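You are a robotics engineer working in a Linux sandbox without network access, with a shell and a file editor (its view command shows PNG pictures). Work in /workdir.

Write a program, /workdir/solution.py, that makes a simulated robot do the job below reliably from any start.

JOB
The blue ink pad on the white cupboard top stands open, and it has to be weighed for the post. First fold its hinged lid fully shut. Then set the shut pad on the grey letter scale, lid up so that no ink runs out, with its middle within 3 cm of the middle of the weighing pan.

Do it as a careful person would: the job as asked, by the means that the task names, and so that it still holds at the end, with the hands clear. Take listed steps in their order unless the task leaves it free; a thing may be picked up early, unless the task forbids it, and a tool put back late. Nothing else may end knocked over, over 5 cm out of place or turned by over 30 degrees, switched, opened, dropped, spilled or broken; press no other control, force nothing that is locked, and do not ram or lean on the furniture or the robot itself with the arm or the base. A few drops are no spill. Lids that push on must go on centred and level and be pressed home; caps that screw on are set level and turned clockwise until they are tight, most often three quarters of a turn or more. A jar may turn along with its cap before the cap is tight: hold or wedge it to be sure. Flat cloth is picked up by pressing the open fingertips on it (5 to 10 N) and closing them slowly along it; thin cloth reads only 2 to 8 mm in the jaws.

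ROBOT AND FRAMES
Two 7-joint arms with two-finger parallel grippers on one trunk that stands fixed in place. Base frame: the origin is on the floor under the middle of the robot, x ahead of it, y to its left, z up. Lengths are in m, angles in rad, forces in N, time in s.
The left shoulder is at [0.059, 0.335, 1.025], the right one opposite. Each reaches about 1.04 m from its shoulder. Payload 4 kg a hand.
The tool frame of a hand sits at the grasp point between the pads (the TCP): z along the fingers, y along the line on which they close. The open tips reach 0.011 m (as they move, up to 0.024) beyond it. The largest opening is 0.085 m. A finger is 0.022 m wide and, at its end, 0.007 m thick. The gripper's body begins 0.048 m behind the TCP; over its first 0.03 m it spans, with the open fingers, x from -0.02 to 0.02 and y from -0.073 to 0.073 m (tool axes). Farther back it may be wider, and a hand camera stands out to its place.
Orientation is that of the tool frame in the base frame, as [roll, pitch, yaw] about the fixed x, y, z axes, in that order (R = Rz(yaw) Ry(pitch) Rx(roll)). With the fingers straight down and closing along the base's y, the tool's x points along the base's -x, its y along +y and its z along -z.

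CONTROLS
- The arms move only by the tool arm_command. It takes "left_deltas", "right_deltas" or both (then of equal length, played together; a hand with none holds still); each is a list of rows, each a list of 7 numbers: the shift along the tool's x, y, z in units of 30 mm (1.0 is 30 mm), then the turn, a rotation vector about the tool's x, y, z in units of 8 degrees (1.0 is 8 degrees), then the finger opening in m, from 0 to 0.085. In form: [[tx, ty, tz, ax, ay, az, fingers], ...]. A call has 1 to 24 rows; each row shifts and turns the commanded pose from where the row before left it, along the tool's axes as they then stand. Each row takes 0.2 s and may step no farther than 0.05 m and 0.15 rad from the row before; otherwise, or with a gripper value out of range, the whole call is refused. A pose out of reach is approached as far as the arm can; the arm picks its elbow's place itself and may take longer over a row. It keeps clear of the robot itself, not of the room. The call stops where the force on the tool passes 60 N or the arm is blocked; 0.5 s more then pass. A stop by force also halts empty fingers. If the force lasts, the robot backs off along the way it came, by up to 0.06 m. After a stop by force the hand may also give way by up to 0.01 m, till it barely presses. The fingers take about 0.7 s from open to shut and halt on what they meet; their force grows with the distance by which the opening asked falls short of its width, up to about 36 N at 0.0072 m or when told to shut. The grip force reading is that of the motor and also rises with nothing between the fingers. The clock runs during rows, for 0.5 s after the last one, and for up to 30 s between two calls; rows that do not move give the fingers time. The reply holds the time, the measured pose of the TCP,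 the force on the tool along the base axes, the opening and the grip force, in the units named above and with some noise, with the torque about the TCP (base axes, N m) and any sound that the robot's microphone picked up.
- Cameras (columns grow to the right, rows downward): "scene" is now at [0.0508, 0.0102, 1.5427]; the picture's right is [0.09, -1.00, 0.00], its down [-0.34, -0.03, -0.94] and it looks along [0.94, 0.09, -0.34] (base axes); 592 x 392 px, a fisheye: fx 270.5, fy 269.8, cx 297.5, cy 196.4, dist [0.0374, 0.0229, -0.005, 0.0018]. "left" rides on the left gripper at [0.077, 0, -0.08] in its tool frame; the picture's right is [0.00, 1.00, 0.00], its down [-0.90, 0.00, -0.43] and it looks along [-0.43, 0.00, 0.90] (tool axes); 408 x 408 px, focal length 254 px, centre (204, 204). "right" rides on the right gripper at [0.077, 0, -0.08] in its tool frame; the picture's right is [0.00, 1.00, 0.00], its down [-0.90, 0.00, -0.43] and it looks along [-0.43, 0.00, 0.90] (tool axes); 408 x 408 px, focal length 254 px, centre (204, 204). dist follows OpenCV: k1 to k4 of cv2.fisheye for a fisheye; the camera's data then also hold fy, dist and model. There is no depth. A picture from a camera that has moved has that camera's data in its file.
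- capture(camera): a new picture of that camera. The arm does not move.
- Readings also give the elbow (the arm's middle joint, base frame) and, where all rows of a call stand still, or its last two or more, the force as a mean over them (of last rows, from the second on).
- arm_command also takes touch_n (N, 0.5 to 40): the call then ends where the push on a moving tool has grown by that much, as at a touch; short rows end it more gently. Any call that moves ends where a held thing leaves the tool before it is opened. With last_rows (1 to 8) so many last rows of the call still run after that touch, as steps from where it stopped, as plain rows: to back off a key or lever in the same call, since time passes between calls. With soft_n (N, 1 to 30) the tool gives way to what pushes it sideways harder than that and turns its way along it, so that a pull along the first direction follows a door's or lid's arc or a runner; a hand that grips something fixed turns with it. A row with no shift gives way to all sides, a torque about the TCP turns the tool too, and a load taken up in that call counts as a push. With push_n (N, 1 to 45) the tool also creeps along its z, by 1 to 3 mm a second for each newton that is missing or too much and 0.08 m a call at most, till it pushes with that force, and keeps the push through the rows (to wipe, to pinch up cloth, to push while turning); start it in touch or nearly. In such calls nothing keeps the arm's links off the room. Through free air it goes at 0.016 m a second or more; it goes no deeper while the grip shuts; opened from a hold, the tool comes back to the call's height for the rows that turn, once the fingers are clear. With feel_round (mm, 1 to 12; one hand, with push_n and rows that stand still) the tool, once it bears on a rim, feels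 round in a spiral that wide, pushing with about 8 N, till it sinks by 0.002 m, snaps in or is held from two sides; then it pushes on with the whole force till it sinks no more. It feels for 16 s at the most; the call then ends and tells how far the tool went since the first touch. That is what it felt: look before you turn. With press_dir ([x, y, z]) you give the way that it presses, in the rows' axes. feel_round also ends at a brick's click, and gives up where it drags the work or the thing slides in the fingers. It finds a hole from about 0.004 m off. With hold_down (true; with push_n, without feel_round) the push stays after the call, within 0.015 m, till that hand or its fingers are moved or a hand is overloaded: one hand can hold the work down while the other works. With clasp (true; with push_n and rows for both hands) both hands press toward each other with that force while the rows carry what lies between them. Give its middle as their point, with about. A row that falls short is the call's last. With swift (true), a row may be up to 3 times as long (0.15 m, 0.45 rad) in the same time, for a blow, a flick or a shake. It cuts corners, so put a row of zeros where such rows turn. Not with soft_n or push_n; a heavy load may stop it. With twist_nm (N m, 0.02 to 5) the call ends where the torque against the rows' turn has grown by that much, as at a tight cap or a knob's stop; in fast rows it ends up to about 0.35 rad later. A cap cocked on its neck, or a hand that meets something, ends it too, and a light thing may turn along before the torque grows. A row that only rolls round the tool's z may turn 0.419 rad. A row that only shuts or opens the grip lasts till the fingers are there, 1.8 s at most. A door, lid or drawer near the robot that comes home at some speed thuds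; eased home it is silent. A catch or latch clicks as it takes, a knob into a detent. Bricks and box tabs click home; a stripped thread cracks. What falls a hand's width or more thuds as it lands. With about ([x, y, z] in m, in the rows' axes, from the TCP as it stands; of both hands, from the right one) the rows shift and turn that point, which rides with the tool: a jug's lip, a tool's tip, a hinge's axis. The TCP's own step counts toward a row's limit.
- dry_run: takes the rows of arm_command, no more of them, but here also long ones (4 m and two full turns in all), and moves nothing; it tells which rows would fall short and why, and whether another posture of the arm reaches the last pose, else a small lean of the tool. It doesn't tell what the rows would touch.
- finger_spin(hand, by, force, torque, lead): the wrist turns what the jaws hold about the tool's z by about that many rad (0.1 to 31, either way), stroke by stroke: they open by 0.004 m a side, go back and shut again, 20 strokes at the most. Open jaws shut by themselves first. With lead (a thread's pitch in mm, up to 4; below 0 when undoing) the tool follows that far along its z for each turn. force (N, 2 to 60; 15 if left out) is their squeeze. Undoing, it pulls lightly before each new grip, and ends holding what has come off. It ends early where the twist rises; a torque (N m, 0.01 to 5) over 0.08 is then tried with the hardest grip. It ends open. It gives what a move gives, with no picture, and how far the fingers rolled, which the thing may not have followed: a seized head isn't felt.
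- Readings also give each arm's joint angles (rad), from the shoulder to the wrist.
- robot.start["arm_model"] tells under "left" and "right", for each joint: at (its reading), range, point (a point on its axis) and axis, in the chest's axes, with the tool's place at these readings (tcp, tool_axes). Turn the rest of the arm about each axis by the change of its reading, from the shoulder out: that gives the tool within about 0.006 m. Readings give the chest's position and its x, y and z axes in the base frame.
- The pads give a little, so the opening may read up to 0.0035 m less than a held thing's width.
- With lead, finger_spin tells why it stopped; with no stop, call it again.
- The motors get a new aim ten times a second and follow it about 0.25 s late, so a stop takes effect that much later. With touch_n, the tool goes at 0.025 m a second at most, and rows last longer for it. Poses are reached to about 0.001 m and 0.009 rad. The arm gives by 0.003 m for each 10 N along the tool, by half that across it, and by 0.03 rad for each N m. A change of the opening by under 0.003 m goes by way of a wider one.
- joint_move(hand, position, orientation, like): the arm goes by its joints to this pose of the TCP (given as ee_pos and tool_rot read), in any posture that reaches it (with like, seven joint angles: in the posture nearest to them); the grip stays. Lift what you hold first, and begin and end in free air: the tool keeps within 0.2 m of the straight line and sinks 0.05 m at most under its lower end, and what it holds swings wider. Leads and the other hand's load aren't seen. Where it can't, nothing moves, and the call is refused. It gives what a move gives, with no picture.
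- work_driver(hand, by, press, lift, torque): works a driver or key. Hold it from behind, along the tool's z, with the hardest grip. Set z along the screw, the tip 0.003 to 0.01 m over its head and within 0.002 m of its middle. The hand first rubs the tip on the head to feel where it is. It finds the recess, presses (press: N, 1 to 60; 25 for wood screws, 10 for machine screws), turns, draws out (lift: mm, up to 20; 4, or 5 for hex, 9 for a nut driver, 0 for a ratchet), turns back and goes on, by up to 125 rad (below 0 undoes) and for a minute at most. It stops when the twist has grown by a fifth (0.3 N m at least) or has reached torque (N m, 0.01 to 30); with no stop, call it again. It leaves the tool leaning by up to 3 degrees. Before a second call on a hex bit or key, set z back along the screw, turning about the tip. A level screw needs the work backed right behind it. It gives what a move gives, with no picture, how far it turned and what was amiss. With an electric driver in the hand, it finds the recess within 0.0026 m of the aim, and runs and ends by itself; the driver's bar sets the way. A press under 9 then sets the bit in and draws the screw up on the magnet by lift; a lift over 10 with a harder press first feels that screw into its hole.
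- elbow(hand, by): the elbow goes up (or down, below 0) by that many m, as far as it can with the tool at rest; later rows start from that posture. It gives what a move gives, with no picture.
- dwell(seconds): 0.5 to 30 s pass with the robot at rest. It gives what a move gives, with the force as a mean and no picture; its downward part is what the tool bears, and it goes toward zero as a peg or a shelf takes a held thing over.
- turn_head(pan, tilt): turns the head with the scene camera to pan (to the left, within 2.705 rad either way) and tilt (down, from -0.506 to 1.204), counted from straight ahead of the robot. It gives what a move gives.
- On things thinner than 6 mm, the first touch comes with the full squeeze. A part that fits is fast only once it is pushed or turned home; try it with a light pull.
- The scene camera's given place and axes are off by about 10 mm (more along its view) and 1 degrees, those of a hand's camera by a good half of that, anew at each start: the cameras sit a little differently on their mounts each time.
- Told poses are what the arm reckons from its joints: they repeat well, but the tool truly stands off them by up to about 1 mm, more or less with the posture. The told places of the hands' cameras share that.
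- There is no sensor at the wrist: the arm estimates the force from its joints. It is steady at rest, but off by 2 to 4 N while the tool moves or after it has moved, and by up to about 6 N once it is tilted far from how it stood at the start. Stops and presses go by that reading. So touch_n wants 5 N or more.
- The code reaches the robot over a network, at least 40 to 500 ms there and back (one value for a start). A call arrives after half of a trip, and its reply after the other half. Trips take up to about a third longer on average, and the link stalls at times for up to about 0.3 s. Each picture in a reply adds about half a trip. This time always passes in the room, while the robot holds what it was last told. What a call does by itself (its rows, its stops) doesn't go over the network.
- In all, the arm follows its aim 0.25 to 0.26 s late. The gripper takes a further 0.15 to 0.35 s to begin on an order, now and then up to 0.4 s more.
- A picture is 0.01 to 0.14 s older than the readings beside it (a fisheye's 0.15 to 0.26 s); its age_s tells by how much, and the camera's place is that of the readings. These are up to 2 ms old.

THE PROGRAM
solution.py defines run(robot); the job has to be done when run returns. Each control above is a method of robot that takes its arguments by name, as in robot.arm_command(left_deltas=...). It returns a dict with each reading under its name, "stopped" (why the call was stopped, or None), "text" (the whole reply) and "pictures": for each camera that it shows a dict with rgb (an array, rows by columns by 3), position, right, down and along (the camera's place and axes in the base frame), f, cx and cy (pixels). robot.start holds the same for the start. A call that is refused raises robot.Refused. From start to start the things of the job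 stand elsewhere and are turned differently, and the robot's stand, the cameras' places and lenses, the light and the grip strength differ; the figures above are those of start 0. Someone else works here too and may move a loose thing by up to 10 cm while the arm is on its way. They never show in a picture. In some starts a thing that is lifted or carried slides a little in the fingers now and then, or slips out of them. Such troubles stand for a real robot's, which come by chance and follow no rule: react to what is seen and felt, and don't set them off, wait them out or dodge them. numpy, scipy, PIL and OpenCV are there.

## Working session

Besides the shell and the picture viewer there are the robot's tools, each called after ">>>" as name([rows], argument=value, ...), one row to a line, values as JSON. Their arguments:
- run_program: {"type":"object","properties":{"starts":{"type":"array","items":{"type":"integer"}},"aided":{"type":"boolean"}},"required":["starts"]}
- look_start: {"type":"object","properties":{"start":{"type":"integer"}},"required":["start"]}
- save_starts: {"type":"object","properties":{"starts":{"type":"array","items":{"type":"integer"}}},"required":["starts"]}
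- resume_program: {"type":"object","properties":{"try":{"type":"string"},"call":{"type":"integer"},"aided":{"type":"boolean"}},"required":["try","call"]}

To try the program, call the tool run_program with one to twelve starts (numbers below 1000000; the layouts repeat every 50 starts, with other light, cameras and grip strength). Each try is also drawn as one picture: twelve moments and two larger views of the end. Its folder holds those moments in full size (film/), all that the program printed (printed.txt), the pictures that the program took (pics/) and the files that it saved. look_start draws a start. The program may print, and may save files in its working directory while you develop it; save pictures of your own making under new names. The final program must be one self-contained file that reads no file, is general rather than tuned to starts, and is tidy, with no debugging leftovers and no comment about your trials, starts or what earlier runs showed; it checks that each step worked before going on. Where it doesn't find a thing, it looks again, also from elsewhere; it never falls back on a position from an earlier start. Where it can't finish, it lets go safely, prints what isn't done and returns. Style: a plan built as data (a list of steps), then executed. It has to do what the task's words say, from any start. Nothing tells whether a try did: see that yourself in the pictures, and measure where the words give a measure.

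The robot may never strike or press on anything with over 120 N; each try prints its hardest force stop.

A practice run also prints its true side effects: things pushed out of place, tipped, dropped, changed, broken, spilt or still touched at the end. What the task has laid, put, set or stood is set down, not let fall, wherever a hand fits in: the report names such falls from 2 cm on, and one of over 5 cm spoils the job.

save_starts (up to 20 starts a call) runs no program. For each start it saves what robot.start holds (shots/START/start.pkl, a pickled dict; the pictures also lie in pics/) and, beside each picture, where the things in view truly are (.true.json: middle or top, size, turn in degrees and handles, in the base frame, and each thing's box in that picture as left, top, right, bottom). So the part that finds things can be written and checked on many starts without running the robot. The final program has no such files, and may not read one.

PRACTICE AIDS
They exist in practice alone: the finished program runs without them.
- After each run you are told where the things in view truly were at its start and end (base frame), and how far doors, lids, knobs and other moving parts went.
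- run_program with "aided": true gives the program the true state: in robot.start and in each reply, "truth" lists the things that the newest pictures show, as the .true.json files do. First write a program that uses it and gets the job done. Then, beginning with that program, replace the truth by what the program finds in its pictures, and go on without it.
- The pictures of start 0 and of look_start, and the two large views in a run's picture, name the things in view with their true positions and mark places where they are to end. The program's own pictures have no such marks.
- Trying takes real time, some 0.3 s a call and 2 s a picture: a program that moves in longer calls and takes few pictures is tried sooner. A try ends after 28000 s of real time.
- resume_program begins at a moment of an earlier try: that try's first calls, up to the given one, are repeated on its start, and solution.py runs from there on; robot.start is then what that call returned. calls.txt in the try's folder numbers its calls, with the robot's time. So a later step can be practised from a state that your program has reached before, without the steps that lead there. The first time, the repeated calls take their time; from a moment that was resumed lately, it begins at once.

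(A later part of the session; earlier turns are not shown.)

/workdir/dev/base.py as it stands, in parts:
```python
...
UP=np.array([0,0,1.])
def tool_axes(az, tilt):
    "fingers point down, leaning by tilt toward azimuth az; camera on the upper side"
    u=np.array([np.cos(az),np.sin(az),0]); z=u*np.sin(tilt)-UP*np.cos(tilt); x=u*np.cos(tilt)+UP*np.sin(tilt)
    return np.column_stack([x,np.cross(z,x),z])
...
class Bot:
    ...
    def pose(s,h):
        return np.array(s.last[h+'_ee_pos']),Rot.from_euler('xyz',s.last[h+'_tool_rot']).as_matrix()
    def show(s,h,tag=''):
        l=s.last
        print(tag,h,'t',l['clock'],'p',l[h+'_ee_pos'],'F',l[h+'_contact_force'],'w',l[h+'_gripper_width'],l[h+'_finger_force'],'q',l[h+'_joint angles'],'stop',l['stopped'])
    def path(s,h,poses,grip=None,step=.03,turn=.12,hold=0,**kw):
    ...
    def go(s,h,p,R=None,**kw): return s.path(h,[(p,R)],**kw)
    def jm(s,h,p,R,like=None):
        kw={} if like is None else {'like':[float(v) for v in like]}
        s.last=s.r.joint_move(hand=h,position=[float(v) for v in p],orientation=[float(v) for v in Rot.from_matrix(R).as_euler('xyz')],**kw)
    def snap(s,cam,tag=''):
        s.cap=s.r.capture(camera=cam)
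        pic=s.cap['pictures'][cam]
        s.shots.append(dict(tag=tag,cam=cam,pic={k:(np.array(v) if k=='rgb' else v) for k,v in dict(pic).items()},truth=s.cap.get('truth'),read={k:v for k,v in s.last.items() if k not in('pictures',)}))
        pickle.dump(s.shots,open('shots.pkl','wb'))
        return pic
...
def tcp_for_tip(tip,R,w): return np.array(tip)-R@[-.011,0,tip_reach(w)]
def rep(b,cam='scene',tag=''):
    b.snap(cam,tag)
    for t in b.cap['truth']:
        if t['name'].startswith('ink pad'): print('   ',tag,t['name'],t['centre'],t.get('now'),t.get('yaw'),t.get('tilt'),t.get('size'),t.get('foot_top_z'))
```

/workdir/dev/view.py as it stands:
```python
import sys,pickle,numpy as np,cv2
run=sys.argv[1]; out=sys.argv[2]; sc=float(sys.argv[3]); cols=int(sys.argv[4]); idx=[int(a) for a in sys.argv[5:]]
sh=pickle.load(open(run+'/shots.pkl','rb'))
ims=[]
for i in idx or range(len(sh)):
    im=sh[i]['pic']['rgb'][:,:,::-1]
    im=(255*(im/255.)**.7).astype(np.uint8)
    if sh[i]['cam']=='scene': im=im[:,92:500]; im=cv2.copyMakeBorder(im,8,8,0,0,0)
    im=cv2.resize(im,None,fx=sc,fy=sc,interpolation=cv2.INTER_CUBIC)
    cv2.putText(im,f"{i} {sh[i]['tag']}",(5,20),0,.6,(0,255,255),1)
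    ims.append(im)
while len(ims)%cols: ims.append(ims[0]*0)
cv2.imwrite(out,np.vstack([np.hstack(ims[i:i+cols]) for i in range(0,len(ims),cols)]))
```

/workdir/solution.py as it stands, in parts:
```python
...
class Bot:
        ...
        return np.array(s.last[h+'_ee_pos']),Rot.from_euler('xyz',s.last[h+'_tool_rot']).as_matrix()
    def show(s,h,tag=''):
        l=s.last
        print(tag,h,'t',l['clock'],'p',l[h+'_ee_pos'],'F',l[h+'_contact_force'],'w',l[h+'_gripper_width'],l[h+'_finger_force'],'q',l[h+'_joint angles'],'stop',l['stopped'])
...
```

View /workdir/pics/v.png

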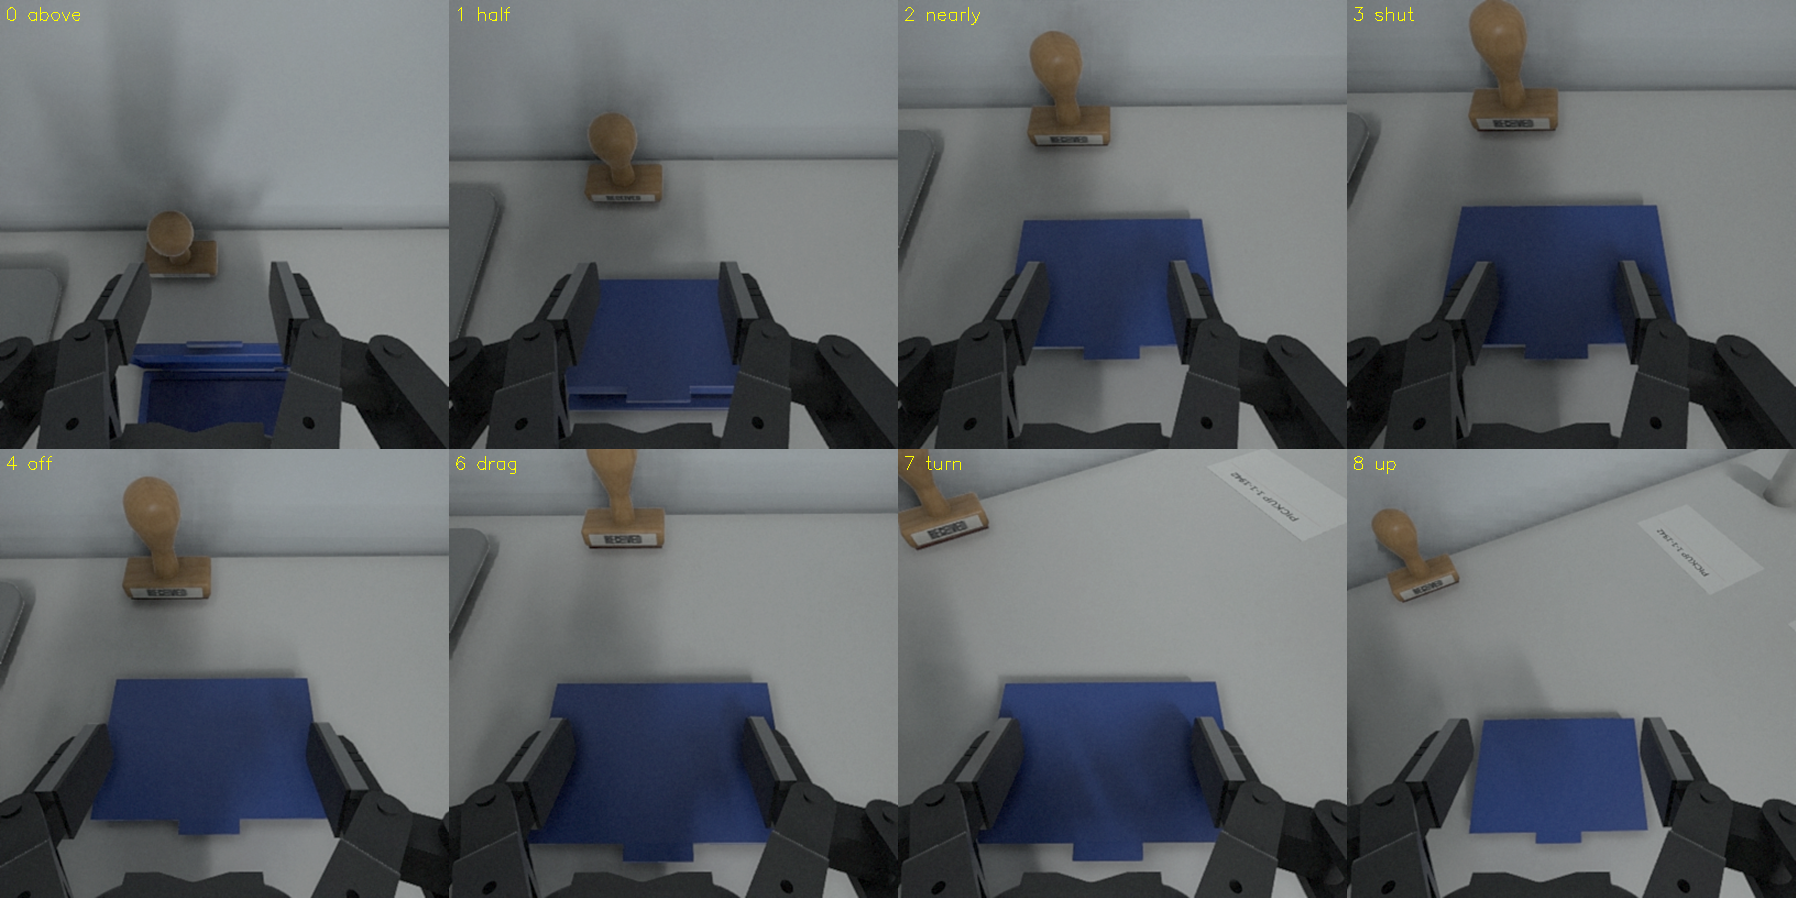

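```bash
cd /workdir && cat > dev/t3.py <<'E'
import cv2
TABLE=0.8
def Rz(a): return Rot.from_euler('z',a).as_matrix()
def wrap(a): return (a+np.pi)%(2*np.pi)-np.pi
SH={'left':np.array([.059,.335,1.025]),'right':np.array([.059,-.335,1.025])}
def stretch(h,p,R): return np.linalg.norm(p-.3095*R[:,2]-SH[h])
class T:
    def __init__(s,b): s.b=b; s.k={}
    def look(s,h,tag):
        s.b.snap(h,tag)
        for t in s.b.cap['truth']: s.k[t['name']]=t
        p=s.k['ink pad']; print('  ',tag,p['centre'],p['yaw'],p['tilt'],'lid',s.k['ink pad lid']['now'],'pan',s.k['letter scale pan']['top'],s.k['letter scale pan']['yaw'],'t',s.b.last['clock'])
    def pad(s):
        p=s.k['ink pad']; return np.array(p['centre'])-[0,0,.007],np.radians(p['yaw']+90)
def precise(b,h,p,R,**kw):
    b.go(h,p,R,**kw)
    for i in range(2):
        q,S=b.pose(h)
        if np.linalg.norm(q-p)<.0012: break
        b.go(h,p,R)
def grasp_pose(c,az,w=.073):
    R=tool_axes(az,np.radians(45)); u=np.array([np.cos(az),np.sin(az),0])
    return tcp_for_tip(c-.038*u+[0,0,.003],R,w),R
def run(robot):
    b=Bot(robot); t=T(b)
    for x in robot.start['truth']: t.k[x['name']]=x
    b.last=robot.turn_head(pan=0,tilt=0.8)
    SV={h:(np.array([.71,sg*.17,1.17]),tool_axes(0,np.radians(28))) for h,sg in(('right',-1),('left',1))}
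    PK={h:(np.array([.55,sg*.36,1.12]),tool_axes(0,np.radians(28))) for h,sg in(('right',-1),('left',1))}
    for h in PK: b.jm(h,*PK[h]); b.show(h,'park')
    for h in SV: b.go(h,*SV[h]); b.show(h,'survey')
    for h in SV: t.look(h,'survey')
    c,hd=t.pad(); h='right' if c[1]<0.02 else 'left'; o='left' if h=='right' else 'right'
    b.go(o,*PK[o])
    for k in range(3):
        c,hd=t.pad(); R=tool_axes(hd,np.radians(45))
        b.go(h,c+Rz(hd)@[-.08,0,.13],R); t.look(h,'open')
        if np.linalg.norm(t.pad()[0]-c)<.01: break
    c,hd=t.pad(); w=.055; piv=c+Rz(hd)@[.037,0,.011]
    for tilt in range(45,72,3):
        R=tool_axes(hd,np.radians(tilt)); P=lambda x,z:(tcp_for_tip(piv+Rz(hd)@[x,0,z],R,w),R)
        if stretch(h,*P(.03,.09))<.715: break
    print('tilt',tilt)
    b.path(h,[P(-.03,.11),P(.03,.095)],grip=w); b.show(h,'behind')
    b.path(h,[P(.03,.068),P(0,.061),P(-.02,.054),P(-.04,.04),P(-.052,.025)],step=.006); b.show(h,'swept')
    R=tool_axes(hd,np.radians(45)); b.go(h,c+Rz(hd)@[-.05,0,.08],R,grip=.085,hold=2); t.look(h,'shut')
    c,hd=t.pad(); w=.07
    pan=np.array(t.k['letter scale pan']['top'])
    best=None
    corners=np.array([[x,y,0] for x in(-.042,0,.038) for y in(-.055,0,.055)])
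    def gap(c,hd):
        q=c+corners@Rz(hd).T; d=np.abs(q[:,:2]-(pan[:2]-[.018,0]))-[.11,.085]
        g=np.linalg.norm(np.maximum(d,0),axis=1).min()
        if 'rubber stamp' in t.k: g=min(g,np.linalg.norm(np.maximum(np.abs(q[:,:2]-t.k['rubber stamp']['centre'][:2])-[.03,.045],0),axis=1).min())
        return g
    for dx in np.arange(0,-.2,-.02):
        if dx<0 and c[0]+dx<.77: continue
        for dy in np.arange(-.02,.16,.02):
            for turn in np.radians([0,15,30,45,60]):
                c2=c+[dx,dy,0]
                s=stretch('left',*grasp_pose(c2,hd+turn-np.pi/2))
                g=min([gap(c2,hd+turn*f) for f in(0,.5,1)])
                cost=np.hypot(dx,dy)+.1*turn+10*max(0,s-.68)+10*max(0,.02-g)-(.05 if dx==0 and abs(dy)<1e-6 and turn==0 else 0)+max(0,-dy)*2
                if best is None or cost<best[0]: best=(cost,c2,turn,s,g)
    print('drag',best); _,c2,turn,_,_=best
    for tilt in range(45,72,3):
        P=lambda c,a,z:(tcp_for_tip(c+[0,0,z],tool_axes(a,np.radians(tilt)),w),tool_axes(a,np.radians(tilt)))
        if stretch(h,*P(c,hd,.03))<.70: break
    precise(b,h,*P(c,hd,.028),grip=w); b.go(h,*P(c,hd,.005),step=.003,touch_n=6); b.show(h,'press'); print([l for l in b.last['text'].split('\n') if not l.startswith(('left_','right_','chest','head','clock'))])
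    if turn or np.linalg.norm(c2-c)>.005:
        p,R1=b.pose(h); R2=Rz(turn)@R1
        b.path(h,[(p+c2-c,R1),(c2+Rz(turn)@(p-c),R2)],step=.01,turn=.06,push_n=12,press_dir=[float(v) for v in R1.T@-UP]); b.show(h,'dragged')
    p,R1=b.pose(h); b.go(h,p+[0,0,.07]); t.look(h,'dragged')
    b.go(h,p+[0,0,.14],grip=.085)
    if h=='right': b.go(h,*PK[h])
    h='left'
    for k in range(3):
        c,hd=t.pad(); az=hd-np.pi/2; p,R=grasp_pose(c,az)
        b.go(h,p+[0,0,.12],R,grip=.085); b.show(h,'over'); t.look(h,'over')
        b.go(h,p+[0,0,.04],R); t.look(h,'hover')
        if np.linalg.norm(t.pad()[0]-c)<.005: break
    c,hd=t.pad(); az=hd-np.pi/2; p,R=grasp_pose(c,az)
    precise(b,h,p+[0,0,.025],R); b.go(h,p,R,step=.004,touch_n=6); b.show(h,'down'); print('want',p)
    b.path(h,[],grip=0,hold=2); b.show(h,'gripped'); t.look(h,'gripped')
    b.go(h,p+[0,0,.038],R,step=.01); b.show(h,'lifted'); t.look(h,'lifted')
    pan=np.array(t.k['letter scale pan']['top']); az2=np.arctan2(pan[1]-.335,pan[0]-.059)-.2
    p2,R2=grasp_pose(pan,az2)
    b.go(h,p2+[0,0,.02],R2,step=.02,turn=.08); b.show(h,'carried'); t.look(h,'carried')
    pan=np.array(t.k['letter scale pan']['top']); p2,R2=grasp_pose(pan,az2)
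    b.go(h,p2+[0,0,.012],R2,step=.02,turn=.08)
    b.go(h,p2-[0,0,.002],R2,step=.003,touch_n=6); b.show(h,'set'); t.look(h,'set')
    b.path(h,[],grip=.085,hold=2); b.go(h,p2+[0,0,.04],R2,step=.01); b.go(h,p2+[-.03,0,.12],R2); t.look(h,'end')
E
cat dev/base.py dev/t3.py > solution.py
```

```text
(no output)
```

>>> run_program(starts=[0,4,8], aided=true)

```text
start 0: the program ran to its end; ended at 78 s after 45 calls; force stops 0; side effects: none; picture: runs/007_start0/film.png
truly, at the start (base frame, m): ink pad lid middle [0.938, -0.023, 0.848], turned to 95.1 degrees (shut 0.0, open 170.0); ink pad middle [0.893, -0.023, 0.807], turned -90.0 degrees; letter scale pan top [0.913, 0.19, 0.818], turned -90.0 degrees; letter scale tare button middle [0.809, 0.135, 0.819], slid to -0.0 (shut 0.0, open 0.002); pickup card middle [0.74, -0.31, 0.8], turned 0.0 degrees
truly, at the end (base frame, m): ink pad lid middle [0.942, 0.019, 0.815], turned to -0.0 degrees (shut 0.0, open 170.0); ink pad middle [0.943, 0.019, 0.807], turned -92.0 degrees; letter scale pan top [0.913, 0.19, 0.818], turned -90.0 degrees; letter scale middle [0.895, 0.19, 0.809], turned -90.0 degrees; letter scale tare button middle [0.809, 0.135, 0.819], slid to -0.0 (shut 0.0, open 0.002); rubber stamp middle [1.015, 0.01, 0.839], turned -90.0 degrees; pickup card middle [0.74, -0.31, 0.8], turned 0.0 degrees; new tape roll middle [0.758, -0.46, 0.824], turned 0.0 degrees; teaspoon middle [0.748, -0.565, 0.807], turned 3.0 degrees
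truly, parts that move: ink pad lid turns from 0 (shut) to 170 (open) degrees: 95.1 at the start, -0 to 95.1 on the way, -0 at the end; letter scale tare button slides from 0 (shut) to 2 (open) mm: -0 at the start, -0 to -0 on the way, -0 at the end; top supply cupboard drawer slides from 0 (shut) to 308 (open) mm: 0 at the start, 0 to 0 on the way, 0 at the end
, 0.597, 0.122, 0.471, -0.707] stop None
swept right t 34.4 p [0.867, -0.0236, 0.8564] F [-1.7, -0.5, -4.3] w 0.0551 0.1 q [0.798, 1.176, 0.672, 1.131, 0.108, 0.099, -0.876] stop None
   shut [0.893, -0.023, 0.807] -90.0 0 lid -0.0 pan [0.913, 0.19, 0.818] -90.0 t 35.7
drag (np.float64(0.07853981633974483), array([ 0.893, -0.023,  0.8  ]), np.float64(0.7853981633974483), np.float64(0.6732228002201593), np.float64(0.026239077605961697))
press right t 39.9 p [0.8905, -0.0216, 0.8342] F [-0.9, 1.3, 4.6] w 0.0709 1.8 q [0.583, 1.213, 0.368, 0.792, 0.119, 0.449, -0.667] stop None
["right joints allow a turn about the tool's z of: [2.967, -4.189]"]
dragged right t 43.5 p [0.8944, -0.0237, 0.8185] F [-0.6, 1.7, 13.2] w 0.0713 3.2 q [0.03, 1.349, -0.707, 0.689, 0.283, 0.517, 0.593] stop None
   dragged [0.943, 0.019, 0.807] -92.0 0 lid -0.0 pan [0.913, 0.19, 0.818] -90.0 t 44.5
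over left t 55.3 p [0.8368, 0.1421, 0.989] F [-0.9, -0.8, 1.8] w 0.0853 0.1 q [-0.007, 1.283, -0.086, 0.042, -0.581, 1.541, 1.08] stop None
   over [0.943, 0.019, 0.807] -92.0 0 lid -0.0 pan [0.913, 0.19, 0.818] -90.0 t 55.3
   hover [0.943, 0.019, 0.807] -92.0 0 lid -0.0 pan [0.913, 0.19, 0.818] -90.0 t 56.7
down left t 63.8 p [0.8437, 0.1303, 0.9624] F [-1.6, 0.3, 1.1] w 0.0853 0.2 q [0.002, 1.316, -0.059, 0.063, -0.63, 1.492, 1.162] stop None
want [0.9444 0.0602 0.8217]
gripped left t 66.0 p [0.8437, 0.1303, 0.9626] F [-0.9, 0.3, 1.3] w 0.0 28.9 q [0.002, 1.316, -0.059, 0.063, -0.63, 1.492, 1.162] stop None
   gripped [0.943, 0.019, 0.807] -92.0 0 lid -0.0 pan [0.913, 0.19, 0.818] -90.0 t 66.0
lifted left t 67.2 p [0.8445, 0.1279, 0.9599] F [-2.5, 0.1, 2.0] w 0.0 28.9 q [0.003, 1.316, -0.061, 0.072, -0.63, 1.482, 1.18] stop None
   lifted [0.943, 0.019, 0.807] -92.0 0 lid -0.0 pan [0.913, 0.19, 0.818] -90.0 t 67.2
carried left t 70.5 p [0.8746, 0.2049, 0.859] F [-1.0, -0.3, 1.5] w 0.0 28.8 q [0.079, 0.993, 0.016, 1.173, -0.824, 0.309, 1.0] stop None
   carried [0.943, 0.019, 0.807] -92.0 0 lid -0.0 pan [0.913, 0.19, 0.818] -90.0 t 70.5
set left t 73.2 p [0.8752, 0.2045, 0.8427] F [-2.9, 1.6, 2.3] w 0.0 28.6 q [0.079, 1.018, 0.002, 1.176, -0.824, 0.272, 1.011] stop stopped in row 5 (left hand): the force on the tool changed by as much as was asked; the commanded pose now lies on the row's line, as far along as the tool got
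   set [0.943, 0.019, 0.807] -92.0 0 lid -0.0 pan [0.913, 0.19, 0.818] -90.0 t 73.2
   end [0.943, 0.019, 0.807] -92.0 0 lid -0.0 pan [0.913, 0.19, 0.818] -90.0 t 78.1

start 4: the program ran to its end; ended at 72 s after 39 calls; force stops 0; side effects: none; picture: runs/007_start4/film.png
truly, at the start (base frame, m): ink pad lid middle [0.671, -0.162, 0.848], turned to 95.1 degrees (shut 0.0, open 170.0); ink pad middle [0.626, -0.162, 0.807], turned -90.0 degrees; letter scale pan top [0.791, 0.19, 0.818], turned -90.0 degrees; letter scale tare button middle [0.687, 0.135, 0.819], slid to -0.0 (shut 0.0, open 0.002); letter scale middle [0.773, 0.19, 0.809], turned -90.0 degrees; pickup card middle [0.69, -0.31, 0.8], turned 0.0 degrees
truly, at the end (base frame, m): ink pad lid middle [0.791, 0.19, 0.833], turned to -0.0 degrees (shut 0.0, open 170.0); ink pad middle [0.791, 0.191, 0.825], turned -23.0 degrees; letter scale pan top [0.791, 0.19, 0.818], turned -90.0 degrees; letter scale middle [0.773, 0.19, 0.809], turned -90.0 degrees; letter scale tare button middle [0.687, 0.135, 0.819], slid to -0.0 (shut 0.0, open 0.002); rubber stamp middle [0.893, 0.01, 0.839], turned -90.0 degrees; new tape roll middle [0.708, -0.46, 0.824], turned 0.0 degrees; pickup card middle [0.69, -0.31, 0.8], turned 0.0 degrees; teaspoon middle [0.698, -0.565, 0.807], turned 3.0 degrees; mug middle [0.668, -0.67, 0.847], turned 100.0 degrees; red-edged seal sticker middle [0.879, -0.422, 0.828], turned -82.0 degrees
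truly, parts that move: ink pad lid turns from 0 (shut) to 170 (open) degrees: 95.1 at the start, -0 to 95.1 on the way, -0 at the end; letter scale tare button slides from 0 (shut) to 2 (open) mm: -0 at the start, -0 to -0 on the way, -0 at the end; top supply cupboard drawer slides from 0 (shut) to 308 (open) mm: 0 at the start, 0 to 0 on the way, 0 at the end; left supply cupboard door turns from 0 (shut) to 108 (open) degrees: 0 at the start, 0 to 0 on the way, 0 at the end
.038] stop None
swept right t 34.6 p [0.6038, -0.1622, 0.8579] F [1.7, -2.9, 2.9] w 0.0553 0.1 q [1.047, 0.759, 0.826, 2.147, 0.41, -0.328, -1.019] stop None
   shut [0.617, -0.133, 0.807] -90.0 0 lid -0.0 pan [0.791, 0.19, 0.818] -90.0 t 36.0
drag (np.float64(-0.05), array([ 0.617, -0.133,  0.8  ]), np.float64(0.0), np.float64(0.5956982750839683), np.float64(0.18317477992343814))
press right t 39.8 p [0.614, -0.1326, 0.8363] F [0.2, -2.3, 3.8] w 0.0703 0.7 q [1.068, 0.834, 0.791, 2.077, 0.339, -0.297, -1.03] stop stopped in row 6 (right hand): the force on the tool changed by as much as was asked; the commanded pose now lies on the row's line, as far along as the tool got
["right joints allow a turn about the tool's z of: [4.712, -5.934]", "stopped in row 6 (right hand): the force on the tool changed by as much as was asked; the commanded pose now lies on the row's line, as far along as the tool got"]
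   dragged [0.618, -0.133, 0.807] -90.0 0 lid -0.0 pan [0.791, 0.19, 0.818] -90.0 t 41.0
over left t 50.9 p [0.619, -0.0918, 0.9412] F [-0.8, -3.0, -1.0] w 0.0851 0.0 q [0.187, 0.874, -0.33, 1.196, -0.63, 0.885, 1.559] stop None
   over [0.618, -0.133, 0.807] -90.0 0 lid -0.0 pan [0.791, 0.19, 0.818] -90.0 t 50.9
   hover [0.618, -0.133, 0.807] -90.0 0 lid -0.0 pan [0.791, 0.19, 0.818] -90.0 t 52.4
down left t 55.5 p [0.6179, -0.0918, 0.8215] F [-1.7, -4.1, -1.4] w 0.0851 0.1 q [0.164, 1.058, -0.374, 1.258, -0.674, 0.71, 1.756] stop None
want [ 0.618  -0.0918  0.8217]
gripped left t 57.5 p [0.6178, -0.0919, 0.8218] F [-0.7, -3.7, -2.8] w 0.0721 36.6 q [0.166, 1.056, -0.372, 1.258, -0.672, 0.71, 1.752] stop None
   gripped [0.617, -0.133, 0.807] -90.0 0 lid -0.0 pan [0.791, 0.19, 0.818] -90.0 t 57.5
lifted left t 59.2 p [0.6178, -0.092, 0.8593] F [-2.8, -3.4, -2.2] w 0.0721 37.0 q [0.173, 0.99, -0.356, 1.255, -0.658, 0.754, 1.684] stop None
   lifted [0.618, -0.133, 0.844] -89.0 0 lid 0.0 pan [0.791, 0.19, 0.818] -90.0 t 59.2
carried left t 63.5 p [0.7524, 0.2059, 0.8594] F [-0.8, -2.6, -1.0] w 0.0721 36.4 q [-0.314, 0.902, -0.658, 1.674, -1.133, -0.199, 1.655] stop None
   carried [0.79, 0.191, 0.845] -22.0 0 lid 0.1 pan [0.791, 0.19, 0.818] -90.0 t 63.5
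set left t 66.4 p [0.7534, 0.2069, 0.8395] F [-3.6, -4.2, 1.2] w 0.0721 36.3 q [-0.358, 0.974, -0.73, 1.677, -1.009, -0.257, 1.604] stop None
   set [0.791, 0.191, 0.825] -23.0 0 lid 0.1 pan [0.791, 0.19, 0.818] -90.0 t 66.4
   end [0.791, 0.191, 0.825] -23.0 0 lid -0.0 pan [0.791, 0.19, 0.818] -90.0 t 71.9

start 8: the program ran to its end; ended at 78 s after 41 calls; force stops 0; side effects: none; picture: runs/007_start8/film.png
truly, at the start (base frame, m): ink pad lid middle [0.922, -0.237, 0.848], turned to 95.1 degrees (shut 0.0, open 170.0); ink pad middle [0.877, -0.237, 0.807], turned -90.0 degrees; letter scale pan top [0.903, 0.14, 0.818], turned -90.0 degrees; pickup card middle [0.79, -0.36, 0.8], turned 0.0 degrees; new tape roll middle [0.808, -0.51, 0.824], turned 0.0 degrees; letter scale tare button middle [0.799, 0.085, 0.819], slid to -0.0 (shut 0.0, open 0.002); teaspoon middle [0.798, -0.615, 0.807], turned 3.0 degrees; letter scale middle [0.885, 0.14, 0.809], turned -90.0 degrees; mug middle [0.768, -0.72, 0.847], turned 100.0 degrees
truly, at the end (base frame, m): ink pad lid middle [0.855, -0.08, 0.815], turned to -0.0 degrees (shut 0.0, open 170.0); ink pad middle [0.855, -0.079, 0.807], turned -39.0 degrees; letter scale pan top [0.903, 0.14, 0.818], turned -90.0 degrees; letter scale middle [0.885, 0.14, 0.809], turned -90.0 degrees; letter scale tare button middle [0.799, 0.085, 0.819], slid to -0.0 (shut 0.0, open 0.002); rubber stamp middle [1.005, -0.04, 0.839], turned -90.0 degrees; pickup card middle [0.79, -0.36, 0.8], turned 0.0 degrees; new tape roll middle [0.808, -0.51, 0.824], turned 0.0 degrees
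truly, parts that move: ink pad lid turns from 0 (shut) to 170 (open) degrees: 95.1 at the start, -0 to 95.1 on the way, -0 at the end; letter scale tare button slides from 0 (shut) to 2 (open) mm: -0 at the start, -0 to -0 on the way, -0 at the end; top supply cupboard drawer slides from 0 (shut) to 308 (open) mm: 0 at the start, 0 to 0 on the way, 0 at the end
 right t 41.3 p [0.8732, -0.237, 0.8366] F [0.6, -1.8, 1.3] w 0.0704 0.6 q [0.183, 1.004, 0.061, 1.244, 0.576, 0.133, -0.719] stop stopped in row 8 (right hand): the force on the tool changed by as much as was asked; the commanded pose now lies on the row's line, as far along as the tool got
["right joints allow a turn about the tool's z of: [3.84, -4.363]", "stopped in row 8 (right hand): the force on the tool changed by as much as was asked; the commanded pose now lies on the row's line, as far along as the tool got"]
dragged right t 46.4 p [0.8369, -0.1784, 0.8348] F [2.0, -3.2, 13.0] w 0.0716 3.9 q [-0.429, 1.34, -1.143, 1.129, 0.897, 0.518, 0.36] stop None
   dragged [0.842, -0.177, 0.807] -49.0 0 lid -0.0 pan [0.903, 0.14, 0.818] -90.0 t 47.4
over left t 57.5 p [0.8142, -0.1453, 0.941] F [-2.1, -0.8, 0.1] w 0.0853 0.1 q [0.419, 1.117, -0.194, 0.625, -0.182, 0.689, 0.517] stop None
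   over [0.842, -0.177, 0.807] -49.0 0 lid -0.0 pan [0.903, 0.14, 0.818] -90.0 t 57.5
   hover [0.842, -0.177, 0.807] -49.0 0 lid -0.0 pan [0.903, 0.14, 0.818] -90.0 t 59.0
down left t 62.2 p [0.815, -0.1457, 0.8209] F [-1.6, 0.3, -0.3] w 0.0853 0.0 q [0.393, 1.251, -0.253, 0.731, -0.192, 0.459, 0.613] stop None
want [ 0.815  -0.1459  0.8217]
gripped left t 64.1 p [0.8152, -0.146, 0.8212] F [-1.9, 0.2, -0.3] w 0.0719 32.5 q [0.393, 1.251, -0.253, 0.731, -0.192, 0.461, 0.613] stop None
   gripped [0.842, -0.177, 0.807] -49.0 0 lid -0.0 pan [0.903, 0.14, 0.818] -90.0 t 64.1
lifted left t 65.8 p [0.8145, -0.146, 0.8594] F [-1.3, 0.0, -1.0] w 0.0719 32.2 q [0.396, 1.199, -0.241, 0.721, -0.188, 0.518, 0.583] stop None
   lifted [0.842, -0.177, 0.846] -49.0 0 lid 0.0 pan [0.903, 0.14, 0.818] -90.0 t 65.8
carried left t 68.7 p [0.8455, 0.0286, 0.86] F [-2.1, 0.6, 0.6] w 0.0 24.5 q [0.176, 1.051, -0.244, 1.073, -0.213, 0.297, 0.574] stop stopped in row 11 (left hand): the held thing left the tool; the commanded pose is now the measured one
   carried [0.855, -0.079, 0.807] -39.0 0 lid -0.0 pan [0.903, 0.14, 0.818] -90.0 t 68.7
set left t 73.2 p [0.8657, 0.1562, 0.8424] F [-1.3, 0.3, 0.7] w 0.0 23.3 q [0.014, 1.038, -0.253, 1.178, -0.222, 0.194, 0.574] stop stopped in row 6 (left hand): the force on the tool changed by as much as was asked; the commanded pose now lies on the row's line, as far along as the tool got
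   set [0.855, -0.079, 0.807] -39.0 0 lid -0.0 pan [0.903, 0.14, 0.818] -90.0 t 73.2
   end [0.855, -0.079, 0.807] -39.0 0 lid -0.0 pan [0.903, 0.14, 0.818] -90.0 t 78.1
```

```bash
cd /workdir && head -12 runs/007_start0/printed.txt; head -12 runs/007_start4/printed.txt; head -12 runs/007_start8/printed.txt; python3 dev/view.py runs/007_start0 pics/v.png 1.1 4 0 1 2 3 4 5 6 7
```

```text
park right t 9.0 p [0.5497, -0.3604, 1.1207] F [-0.6, -0.3, -1.6] w 0.0853 0.1 q [0.098, 0.08, 0.206, 1.653, -0.079, 0.925, 0.134] stop None
park left t 16.7 p [0.5503, 0.3604, 1.12] F [-2.2, -0.1, 2.0] w 0.0853 0.2 q [0.086, 0.084, 0.197, 1.648, -0.084, 0.93, 0.145] stop None
survey right t 19.1 p [0.71, -0.1694, 1.1704] F [-0.6, -2.0, -2.5] w 0.0853 0.0 q [0.407, 0.555, 0.23, 0.824, -0.007, 1.3, -0.239] stop None
survey left t 21.5 p [0.7105, 0.1704, 1.1706] F [-1.4, 0.5, 0.3] w 0.0853 0.1 q [0.405, 0.552, 0.227, 0.831, -0.002, 1.292, -0.246] stop None
   survey [0.893, -0.023, 0.807] -90.0 0 lid 95.1 pan [0.913, 0.19, 0.818] -90.0 t 21.5
   survey [0.893, -0.023, 0.807] -90.0 0 lid 95.1 pan [0.913, 0.19, 0.818] -90.0 t 21.5
   open [0.893, -0.023, 0.807] -90.0 0 lid 95.1 pan [0.913, 0.19, 0.818] -90.0 t 26.9
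tilt 57
behind right t 28.9 p [0.949, -0.0226, 0.9266] F [-2.2, -2.3, -3.9] w 0.0551 0.1 q [0.572, 1.236, 0.483, 0.597, 0.122, 0.471, -0.707] stop None
swept right t 34.4 p [0.867, -0.0236, 0.8564] F [-1.7, -0.5, -4.3] w 0.0551 0.1 q [0.798, 1.176, 0.672, 1.131, 0.108, 0.099, -0.876] stop None
   shut [0.893, -0.023, 0.807] -90.0 0 lid -0.0 pan [0.913, 0.19, 0.818] -90.0 t 35.7
drag (np.float64(0.07853981633974483), array([ 0.893, -0.023,  0.8  ]), np.float64(0.7853981633974483), np.float64(0.6732228002201593), np.float64(0.026239077605961697))
park right t 9.0 p [0.5503, -0.3604, 1.1202] F [0.1, -1.5, 2.6] w 0.0851 0.1 q [0.15, 0.082, 0.265, 1.653, -0.089, 0.927, 0.141] stop None
park left t 16.5 p [0.5505, 0.3601, 1.1202] F [-0.4, -3.9, -1.7] w 0.0851 0.0 q [0.113, 0.082, 0.223, 1.655, -0.084, 0.922, 0.14] stop None
survey right t 19.0 p [0.7097, -0.1691, 1.171] F [0.0, -0.8, 3.2] w 0.0851 0.0 q [0.393, 0.555, 0.201, 0.82, 0.007, 1.302, -0.243] stop None
survey left t 21.4 p [0.7097, 0.1697, 1.1701] F [-0.7, -1.5, -1.9] w 0.0851 0.1 q [0.407, 0.553, 0.227, 0.827, -0.005, 1.299, -0.239] stop None
   survey [0.626, -0.162, 0.807] -90.0 0 lid 95.1 pan [0.791, 0.19, 0.818] -90.0 t 21.4
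   survey [0.626, -0.162, 0.807] -90.0 0 lid 95.1 pan [0.791, 0.19, 0.818] -90.0 t 21.4
   open [0.626, -0.162, 0.807] -90.0 0 lid 95.1 pan [0.791, 0.19, 0.818] -90.0 t 27.0
tilt 45
behind right t 29.1 p [0.6874, -0.1626, 0.9283] F [0.4, -1.8, 4.3] w 0.0553 0.0 q [0.731, 0.609, 0.504, 1.836, 0.63, 0.021, -1.038] stop None
swept right t 34.6 p [0.6038, -0.1622, 0.8579] F [1.7, -2.9, 2.9] w 0.0553 0.1 q [1.047, 0.759, 0.826, 2.147, 0.41, -0.328, -1.019] stop None
   shut [0.617, -0.133, 0.807] -90.0 0 lid -0.0 pan [0.791, 0.19, 0.818] -90.0 t 36.0
drag (np.float64(-0.05), array([ 0.617, -0.133,  0.8  ]), np.float64(0.0), np.float64(0.5956982750839683), np.float64(0.18317477992343814))
park right t 9.8 p [0.5502, -0.3598, 1.1196] F [-0.1, -1.2, -0.1] w 0.0853 0.0 q [-0.319, 0.096, -0.257, 1.639, -0.01, 0.923, 0.072] stop None
park left t 17.4 p [0.5507, 0.3598, 1.1197] F [-0.9, 0.4, -0.2] w 0.0853 0.1 q [0.072, 0.082, 0.175, 1.651, -0.073, 0.923, 0.127] stop None
survey right t 19.9 p [0.7086, -0.1694, 1.1705] F [2.7, -2.6, 0.0] w 0.0853 0.1 q [0.175, 0.576, -0.319, 0.808, 0.374, 1.335, -0.414] stop None
survey left t 22.3 p [0.7095, 0.1696, 1.1717] F [-1.5, 0.9, 1.0] w 0.0853 0.0 q [0.405, 0.555, 0.227, 0.822, -0.003, 1.304, -0.243] stop None
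   survey [0.877, -0.237, 0.807] -90.0 0 lid 95.1 pan [0.903, 0.14, 0.818] -90.0 t 22.3
   survey [0.877, -0.237, 0.807] -90.0 0 lid 95.1 pan [0.903, 0.14, 0.818] -90.0 t 22.3
   open [0.877, -0.237, 0.807] -90.0 0 lid 95.1 pan [0.903, 0.14, 0.818] -90.0 t 27.9
tilt 45
behind right t 30.1 p [0.9377, -0.2372, 0.9284] F [0.7, -3.9, -0.7] w 0.0552 0.1 q [0.054, 1.061, -0.251, 0.806, 0.562, 0.55, -0.461] stop None
swept right t 35.5 p [0.8556, -0.2372, 0.8583] F [3.3, -1.9, -0.9] w 0.0552 0.0 q [0.18, 0.935, 0.047, 1.312, 0.595, 0.14, -0.733] stop None
   shut [0.877, -0.237, 0.807] -90.0 0 lid -0.0 pan [0.903, 0.14, 0.818] -90.0 t 37.0
drag (np.float64(0.1506508418490246), array([ 0.837, -0.177,  0.8  ]), np.float64(0.7853981633974483), np.float64(0.6788946101340722), np.float64(0.10662551289442869))
```

View /workdir/pics/v.png

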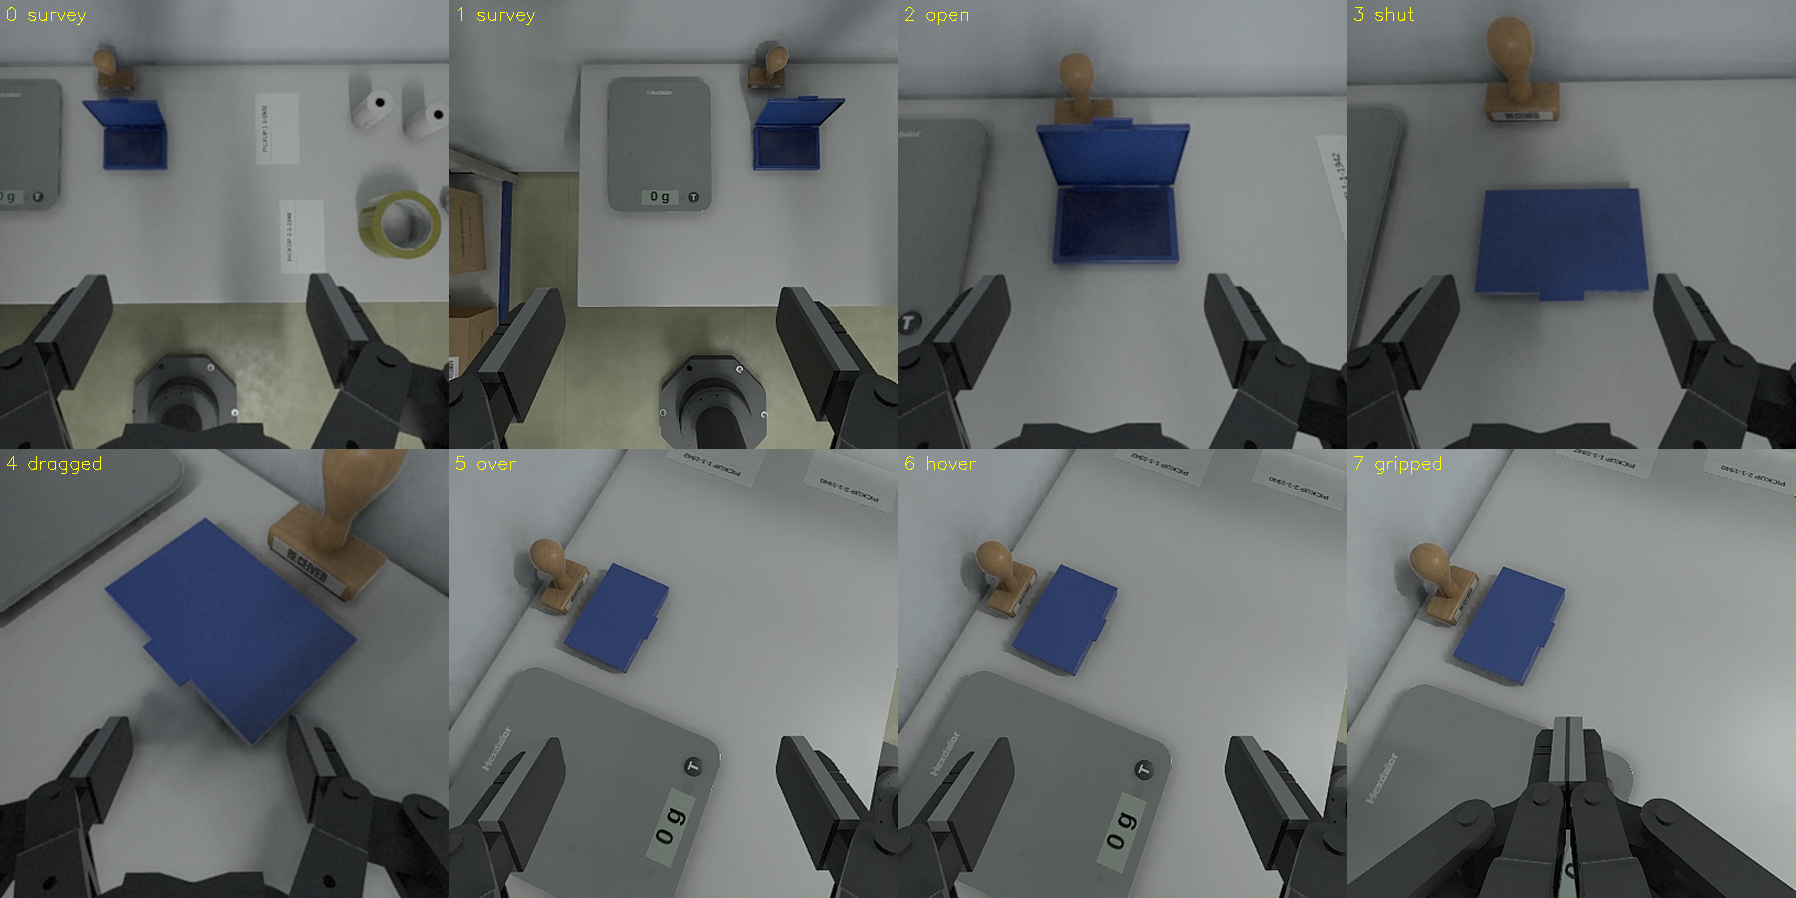

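```bash
cd /workdir && cat runs/007_start0/calls.txt | head -24; cp solution.py dev/aided_v1.py; cat > dev/t4.py <<'E'
def Rz(a): return Rot.from_euler('z',a).as_matrix()
def run(robot):
    b=Bot(robot); h='right'; b.grip[h]=.07
    b.show(h); rep(b,h,'start')
    c=np.array([.893,-.023,.8])
    for k in range(4):
        p,R1=b.pose(h); turn=.2; R2=Rz(turn)@R1
        b.path(h,[(c+Rz(turn)@(p-c),R2)],step=.01,turn=.06,push_n=12,press_dir=[float(v) for v in R1.T@-UP]); b.show(h,'dragged'); rep(b,h,'d')
E
cat dev/base.py dev/t4.py > solution.py
```

```text
1 1.4 s turn_head
2 9.0 s joint_move
3 16.7 s joint_move
4 19.1 s arm_command
5 21.5 s arm_command
6 21.6 s capture
7 21.7 s capture
8 24.1 s arm_command
9 26.9 s arm_command
10 27.0 s capture
11 28.9 s arm_command
12 34.4 s arm_command
13 35.7 s arm_command
14 35.8 s capture
15 36.9 s arm_command
16 37.7 s arm_command
17 39.9 s arm_command
18 43.5 s arm_command
19 44.5 s arm_command
20 44.6 s capture
21 46.3 s arm_command
22 51.0 s arm_command
23 55.3 s arm_command
24 55.4 s capture
```

>>> resume_program(try="runs/007_start0", call=17, aided=true)

```text
start 0: the program ran to its end; ended at 46 s after 9 calls; force stops 0; side effects: none; picture: runs/008_start0/film.png
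truly, at the start (base frame, m): ink pad lid middle [0.938, -0.023, 0.848], turned to 95.1 degrees (shut 0.0, open 170.0); ink pad middle [0.893, -0.023, 0.807], turned -90.0 degrees; letter scale pan top [0.913, 0.19, 0.818], turned -90.0 degrees; letter scale tare button middle [0.809, 0.135, 0.819], slid to -0.0 (shut 0.0, open 0.002); pickup card middle [0.74, -0.31, 0.8], turned 0.0 degrees
truly, at the end (base frame, m): ink pad lid middle [0.947, 0.018, 0.815], turned to -0.0 degrees (shut 0.0, open 170.0); ink pad middle [0.948, 0.018, 0.807], turned -93.0 degrees; letter scale pan top [0.913, 0.19, 0.818], turned -90.0 degrees; rubber stamp middle [1.015, 0.01, 0.839], turned -90.0 degrees; letter scale tare button middle [0.809, 0.135, 0.819], slid to -0.0 (shut 0.0, open 0.002); letter scale middle [0.895, 0.19, 0.809], turned -90.0 degrees; pickup card middle [0.93, -0.27, 0.8], turned 0.0 degrees; pickup card middle [0.74, -0.31, 0.8], turned 0.0 degrees; top supply cupboard drawer middle [0.772, -0.37, 0.63], slid to 0.0 (shut 0.0, open 0.308)
truly, parts that move: ink pad lid turns from 0 (shut) to 170 (open) degrees: 95.1 at the start, -0 to 95.1 on the way, -0 at the end; letter scale tare button slides from 0 (shut) to 2 (open) mm: -0 at the start, -0 to -0 on the way, -0 at the end; top supply cupboard drawer slides from 0 (shut) to 308 (open) mm: 0 at the start, 0 to 0 on the way, 0 at the end
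 right t 39.9 p [0.8904, -0.0214, 0.8342] F [-0.9, 1.3, 4.6] w 0.0709 1.5 q [0.583, 1.213, 0.368, 0.792, 0.119, 0.449, -0.667] stop None
    start ink pad lid [0.932, 0.009, 0.815] -0.0 None None None None
    start ink pad [0.933, 0.009, 0.807] None -92.0 0 [0.11, 0.072, 0.014] [0.8, 0.814]
dragged right t 41.4 p [0.889, -0.0225, 0.819] F [0.0, -1.7, 3.0] w 0.0706 1.2 q [0.457, 1.183, 0.145, 0.881, 0.155, 0.307, -0.386] stop None
    d ink pad lid [0.942, 0.006, 0.815] -0.0 None None None None
    d ink pad [0.943, 0.006, 0.807] None -94.0 0 [0.11, 0.072, 0.014] [0.8, 0.814]
dragged right t 43.0 p [0.8922, -0.023, 0.8186] F [-2.0, 0.1, 9.0] w 0.0716 4.0 q [0.279, 1.189, -0.154, 0.895, 0.218, 0.257, -0.073] stop None
    d ink pad lid [0.942, 0.006, 0.815] -0.0 None None None None
    d ink pad [0.943, 0.006, 0.807] None -94.0 0 [0.11, 0.072, 0.014] [0.8, 0.814]
dragged right t 44.4 p [0.8935, -0.0228, 0.8192] F [-1.7, -1.2, -0.2] w 0.0706 0.6 q [0.176, 1.22, -0.347, 0.866, 0.26, 0.291, 0.127] stop stopped in row 4 (right hand): the held thing left the tool; the commanded pose is now the measured one
    d ink pad lid [0.944, 0.011, 0.815] -0.0 None None None None
    d ink pad [0.945, 0.011, 0.807] None -94.0 0 [0.11, 0.072, 0.014] [0.8, 0.814]
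dragged right t 46.0 p [0.8974, -0.0209, 0.8188] F [0.1, 2.5, 9.2] w 0.0706 0.6 q [0.051, 1.319, -0.642, 0.75, 0.298, 0.421, 0.475] stop None
    d ink pad lid [0.947, 0.018, 0.815] -0.0 None None None None
    d ink pad [0.948, 0.018, 0.807] None -93.0 0 [0.11, 0.072, 0.014] [0.8, 0.814]
```

```bash
cd /workdir && python3 dev/view.py runs/008_start0 pics/v.png 1.1 3 0 1 2
```

```text
(no output)
```

View /workdir/pics/v.png

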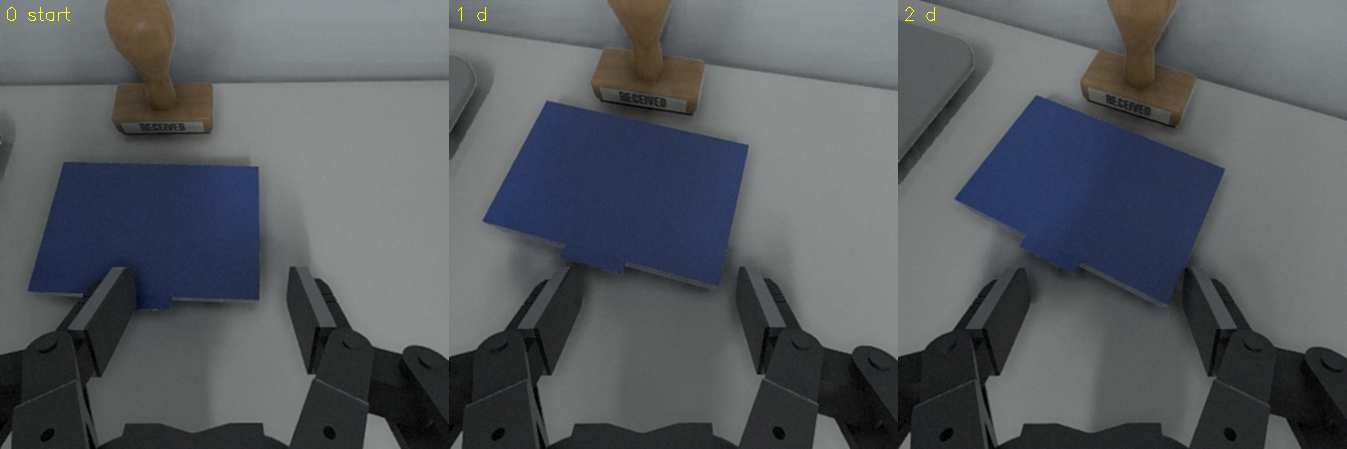

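```bash
cd /workdir && cp dev/aided_v1.py solution.py && sed -i "s/^    def show(s,h,tag=''):/    def show(s,h,tag=''):\n        open('log.txt','a').write(repr((tag,h,s.last['clock'],s.last[h+'_ee_pos'],s.last[h+'_contact_force'],s.last[h+'_gripper_width'],s.last[h+'_elbow'],s.last[h+'_joint angles'],s.last['stopped']))+'\\\\n'); return/" solution.py && sed -i "s/; print(\[l for l in.*//; s/; print('want',p)//; s/print('drag',best); //; s/^    print('tilt',tilt)//" solution.py && sed -i "s/p=s.k\['ink pad'\]; print(.*/p=s.k['ink pad']; open('log.txt','a').write(repr(('   ',tag,p['centre'],p['yaw'],p['tilt'],s.k['ink pad lid']['now'],s.k['letter scale pan']['top'],s.k['letter scale pan']['yaw']))+'\\\\n')/" solution.py && python3 -m py_compile solution.py && grep -n "print\|log.txt" solution.py | cut -c1-150
```

```text
4:np.set_printoptions(precision=4, suppress=True, linewidth=160)
34:        open('log.txt','a').write(repr((tag,h,s.last['clock'],s.last[h+'_ee_pos'],s.last[h+'_contact_force'],s.last[h+'_gripper_width'],s.last[h+'_
36:        print(tag,h,'t',l['clock'],'p',l[h+'_ee_pos'],'F',l[h+'_contact_force'],'w',l[h+'_gripper_width'],l[h+'_finger_force'],'q',l[h+'_joint angl
71:        if t['name'].startswith('ink pad'): print('   ',tag,t['name'],t['centre'],t.get('now'),t.get('yaw'),t.get('tilt'),t.get('size'),t.get('foot
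83:        p=s.k['ink pad']; open('log.txt','a').write(repr(('   ',tag,p['centre'],p['yaw'],p['tilt'],s.k['ink pad lid']['now'],s.k['letter scale pan'
```

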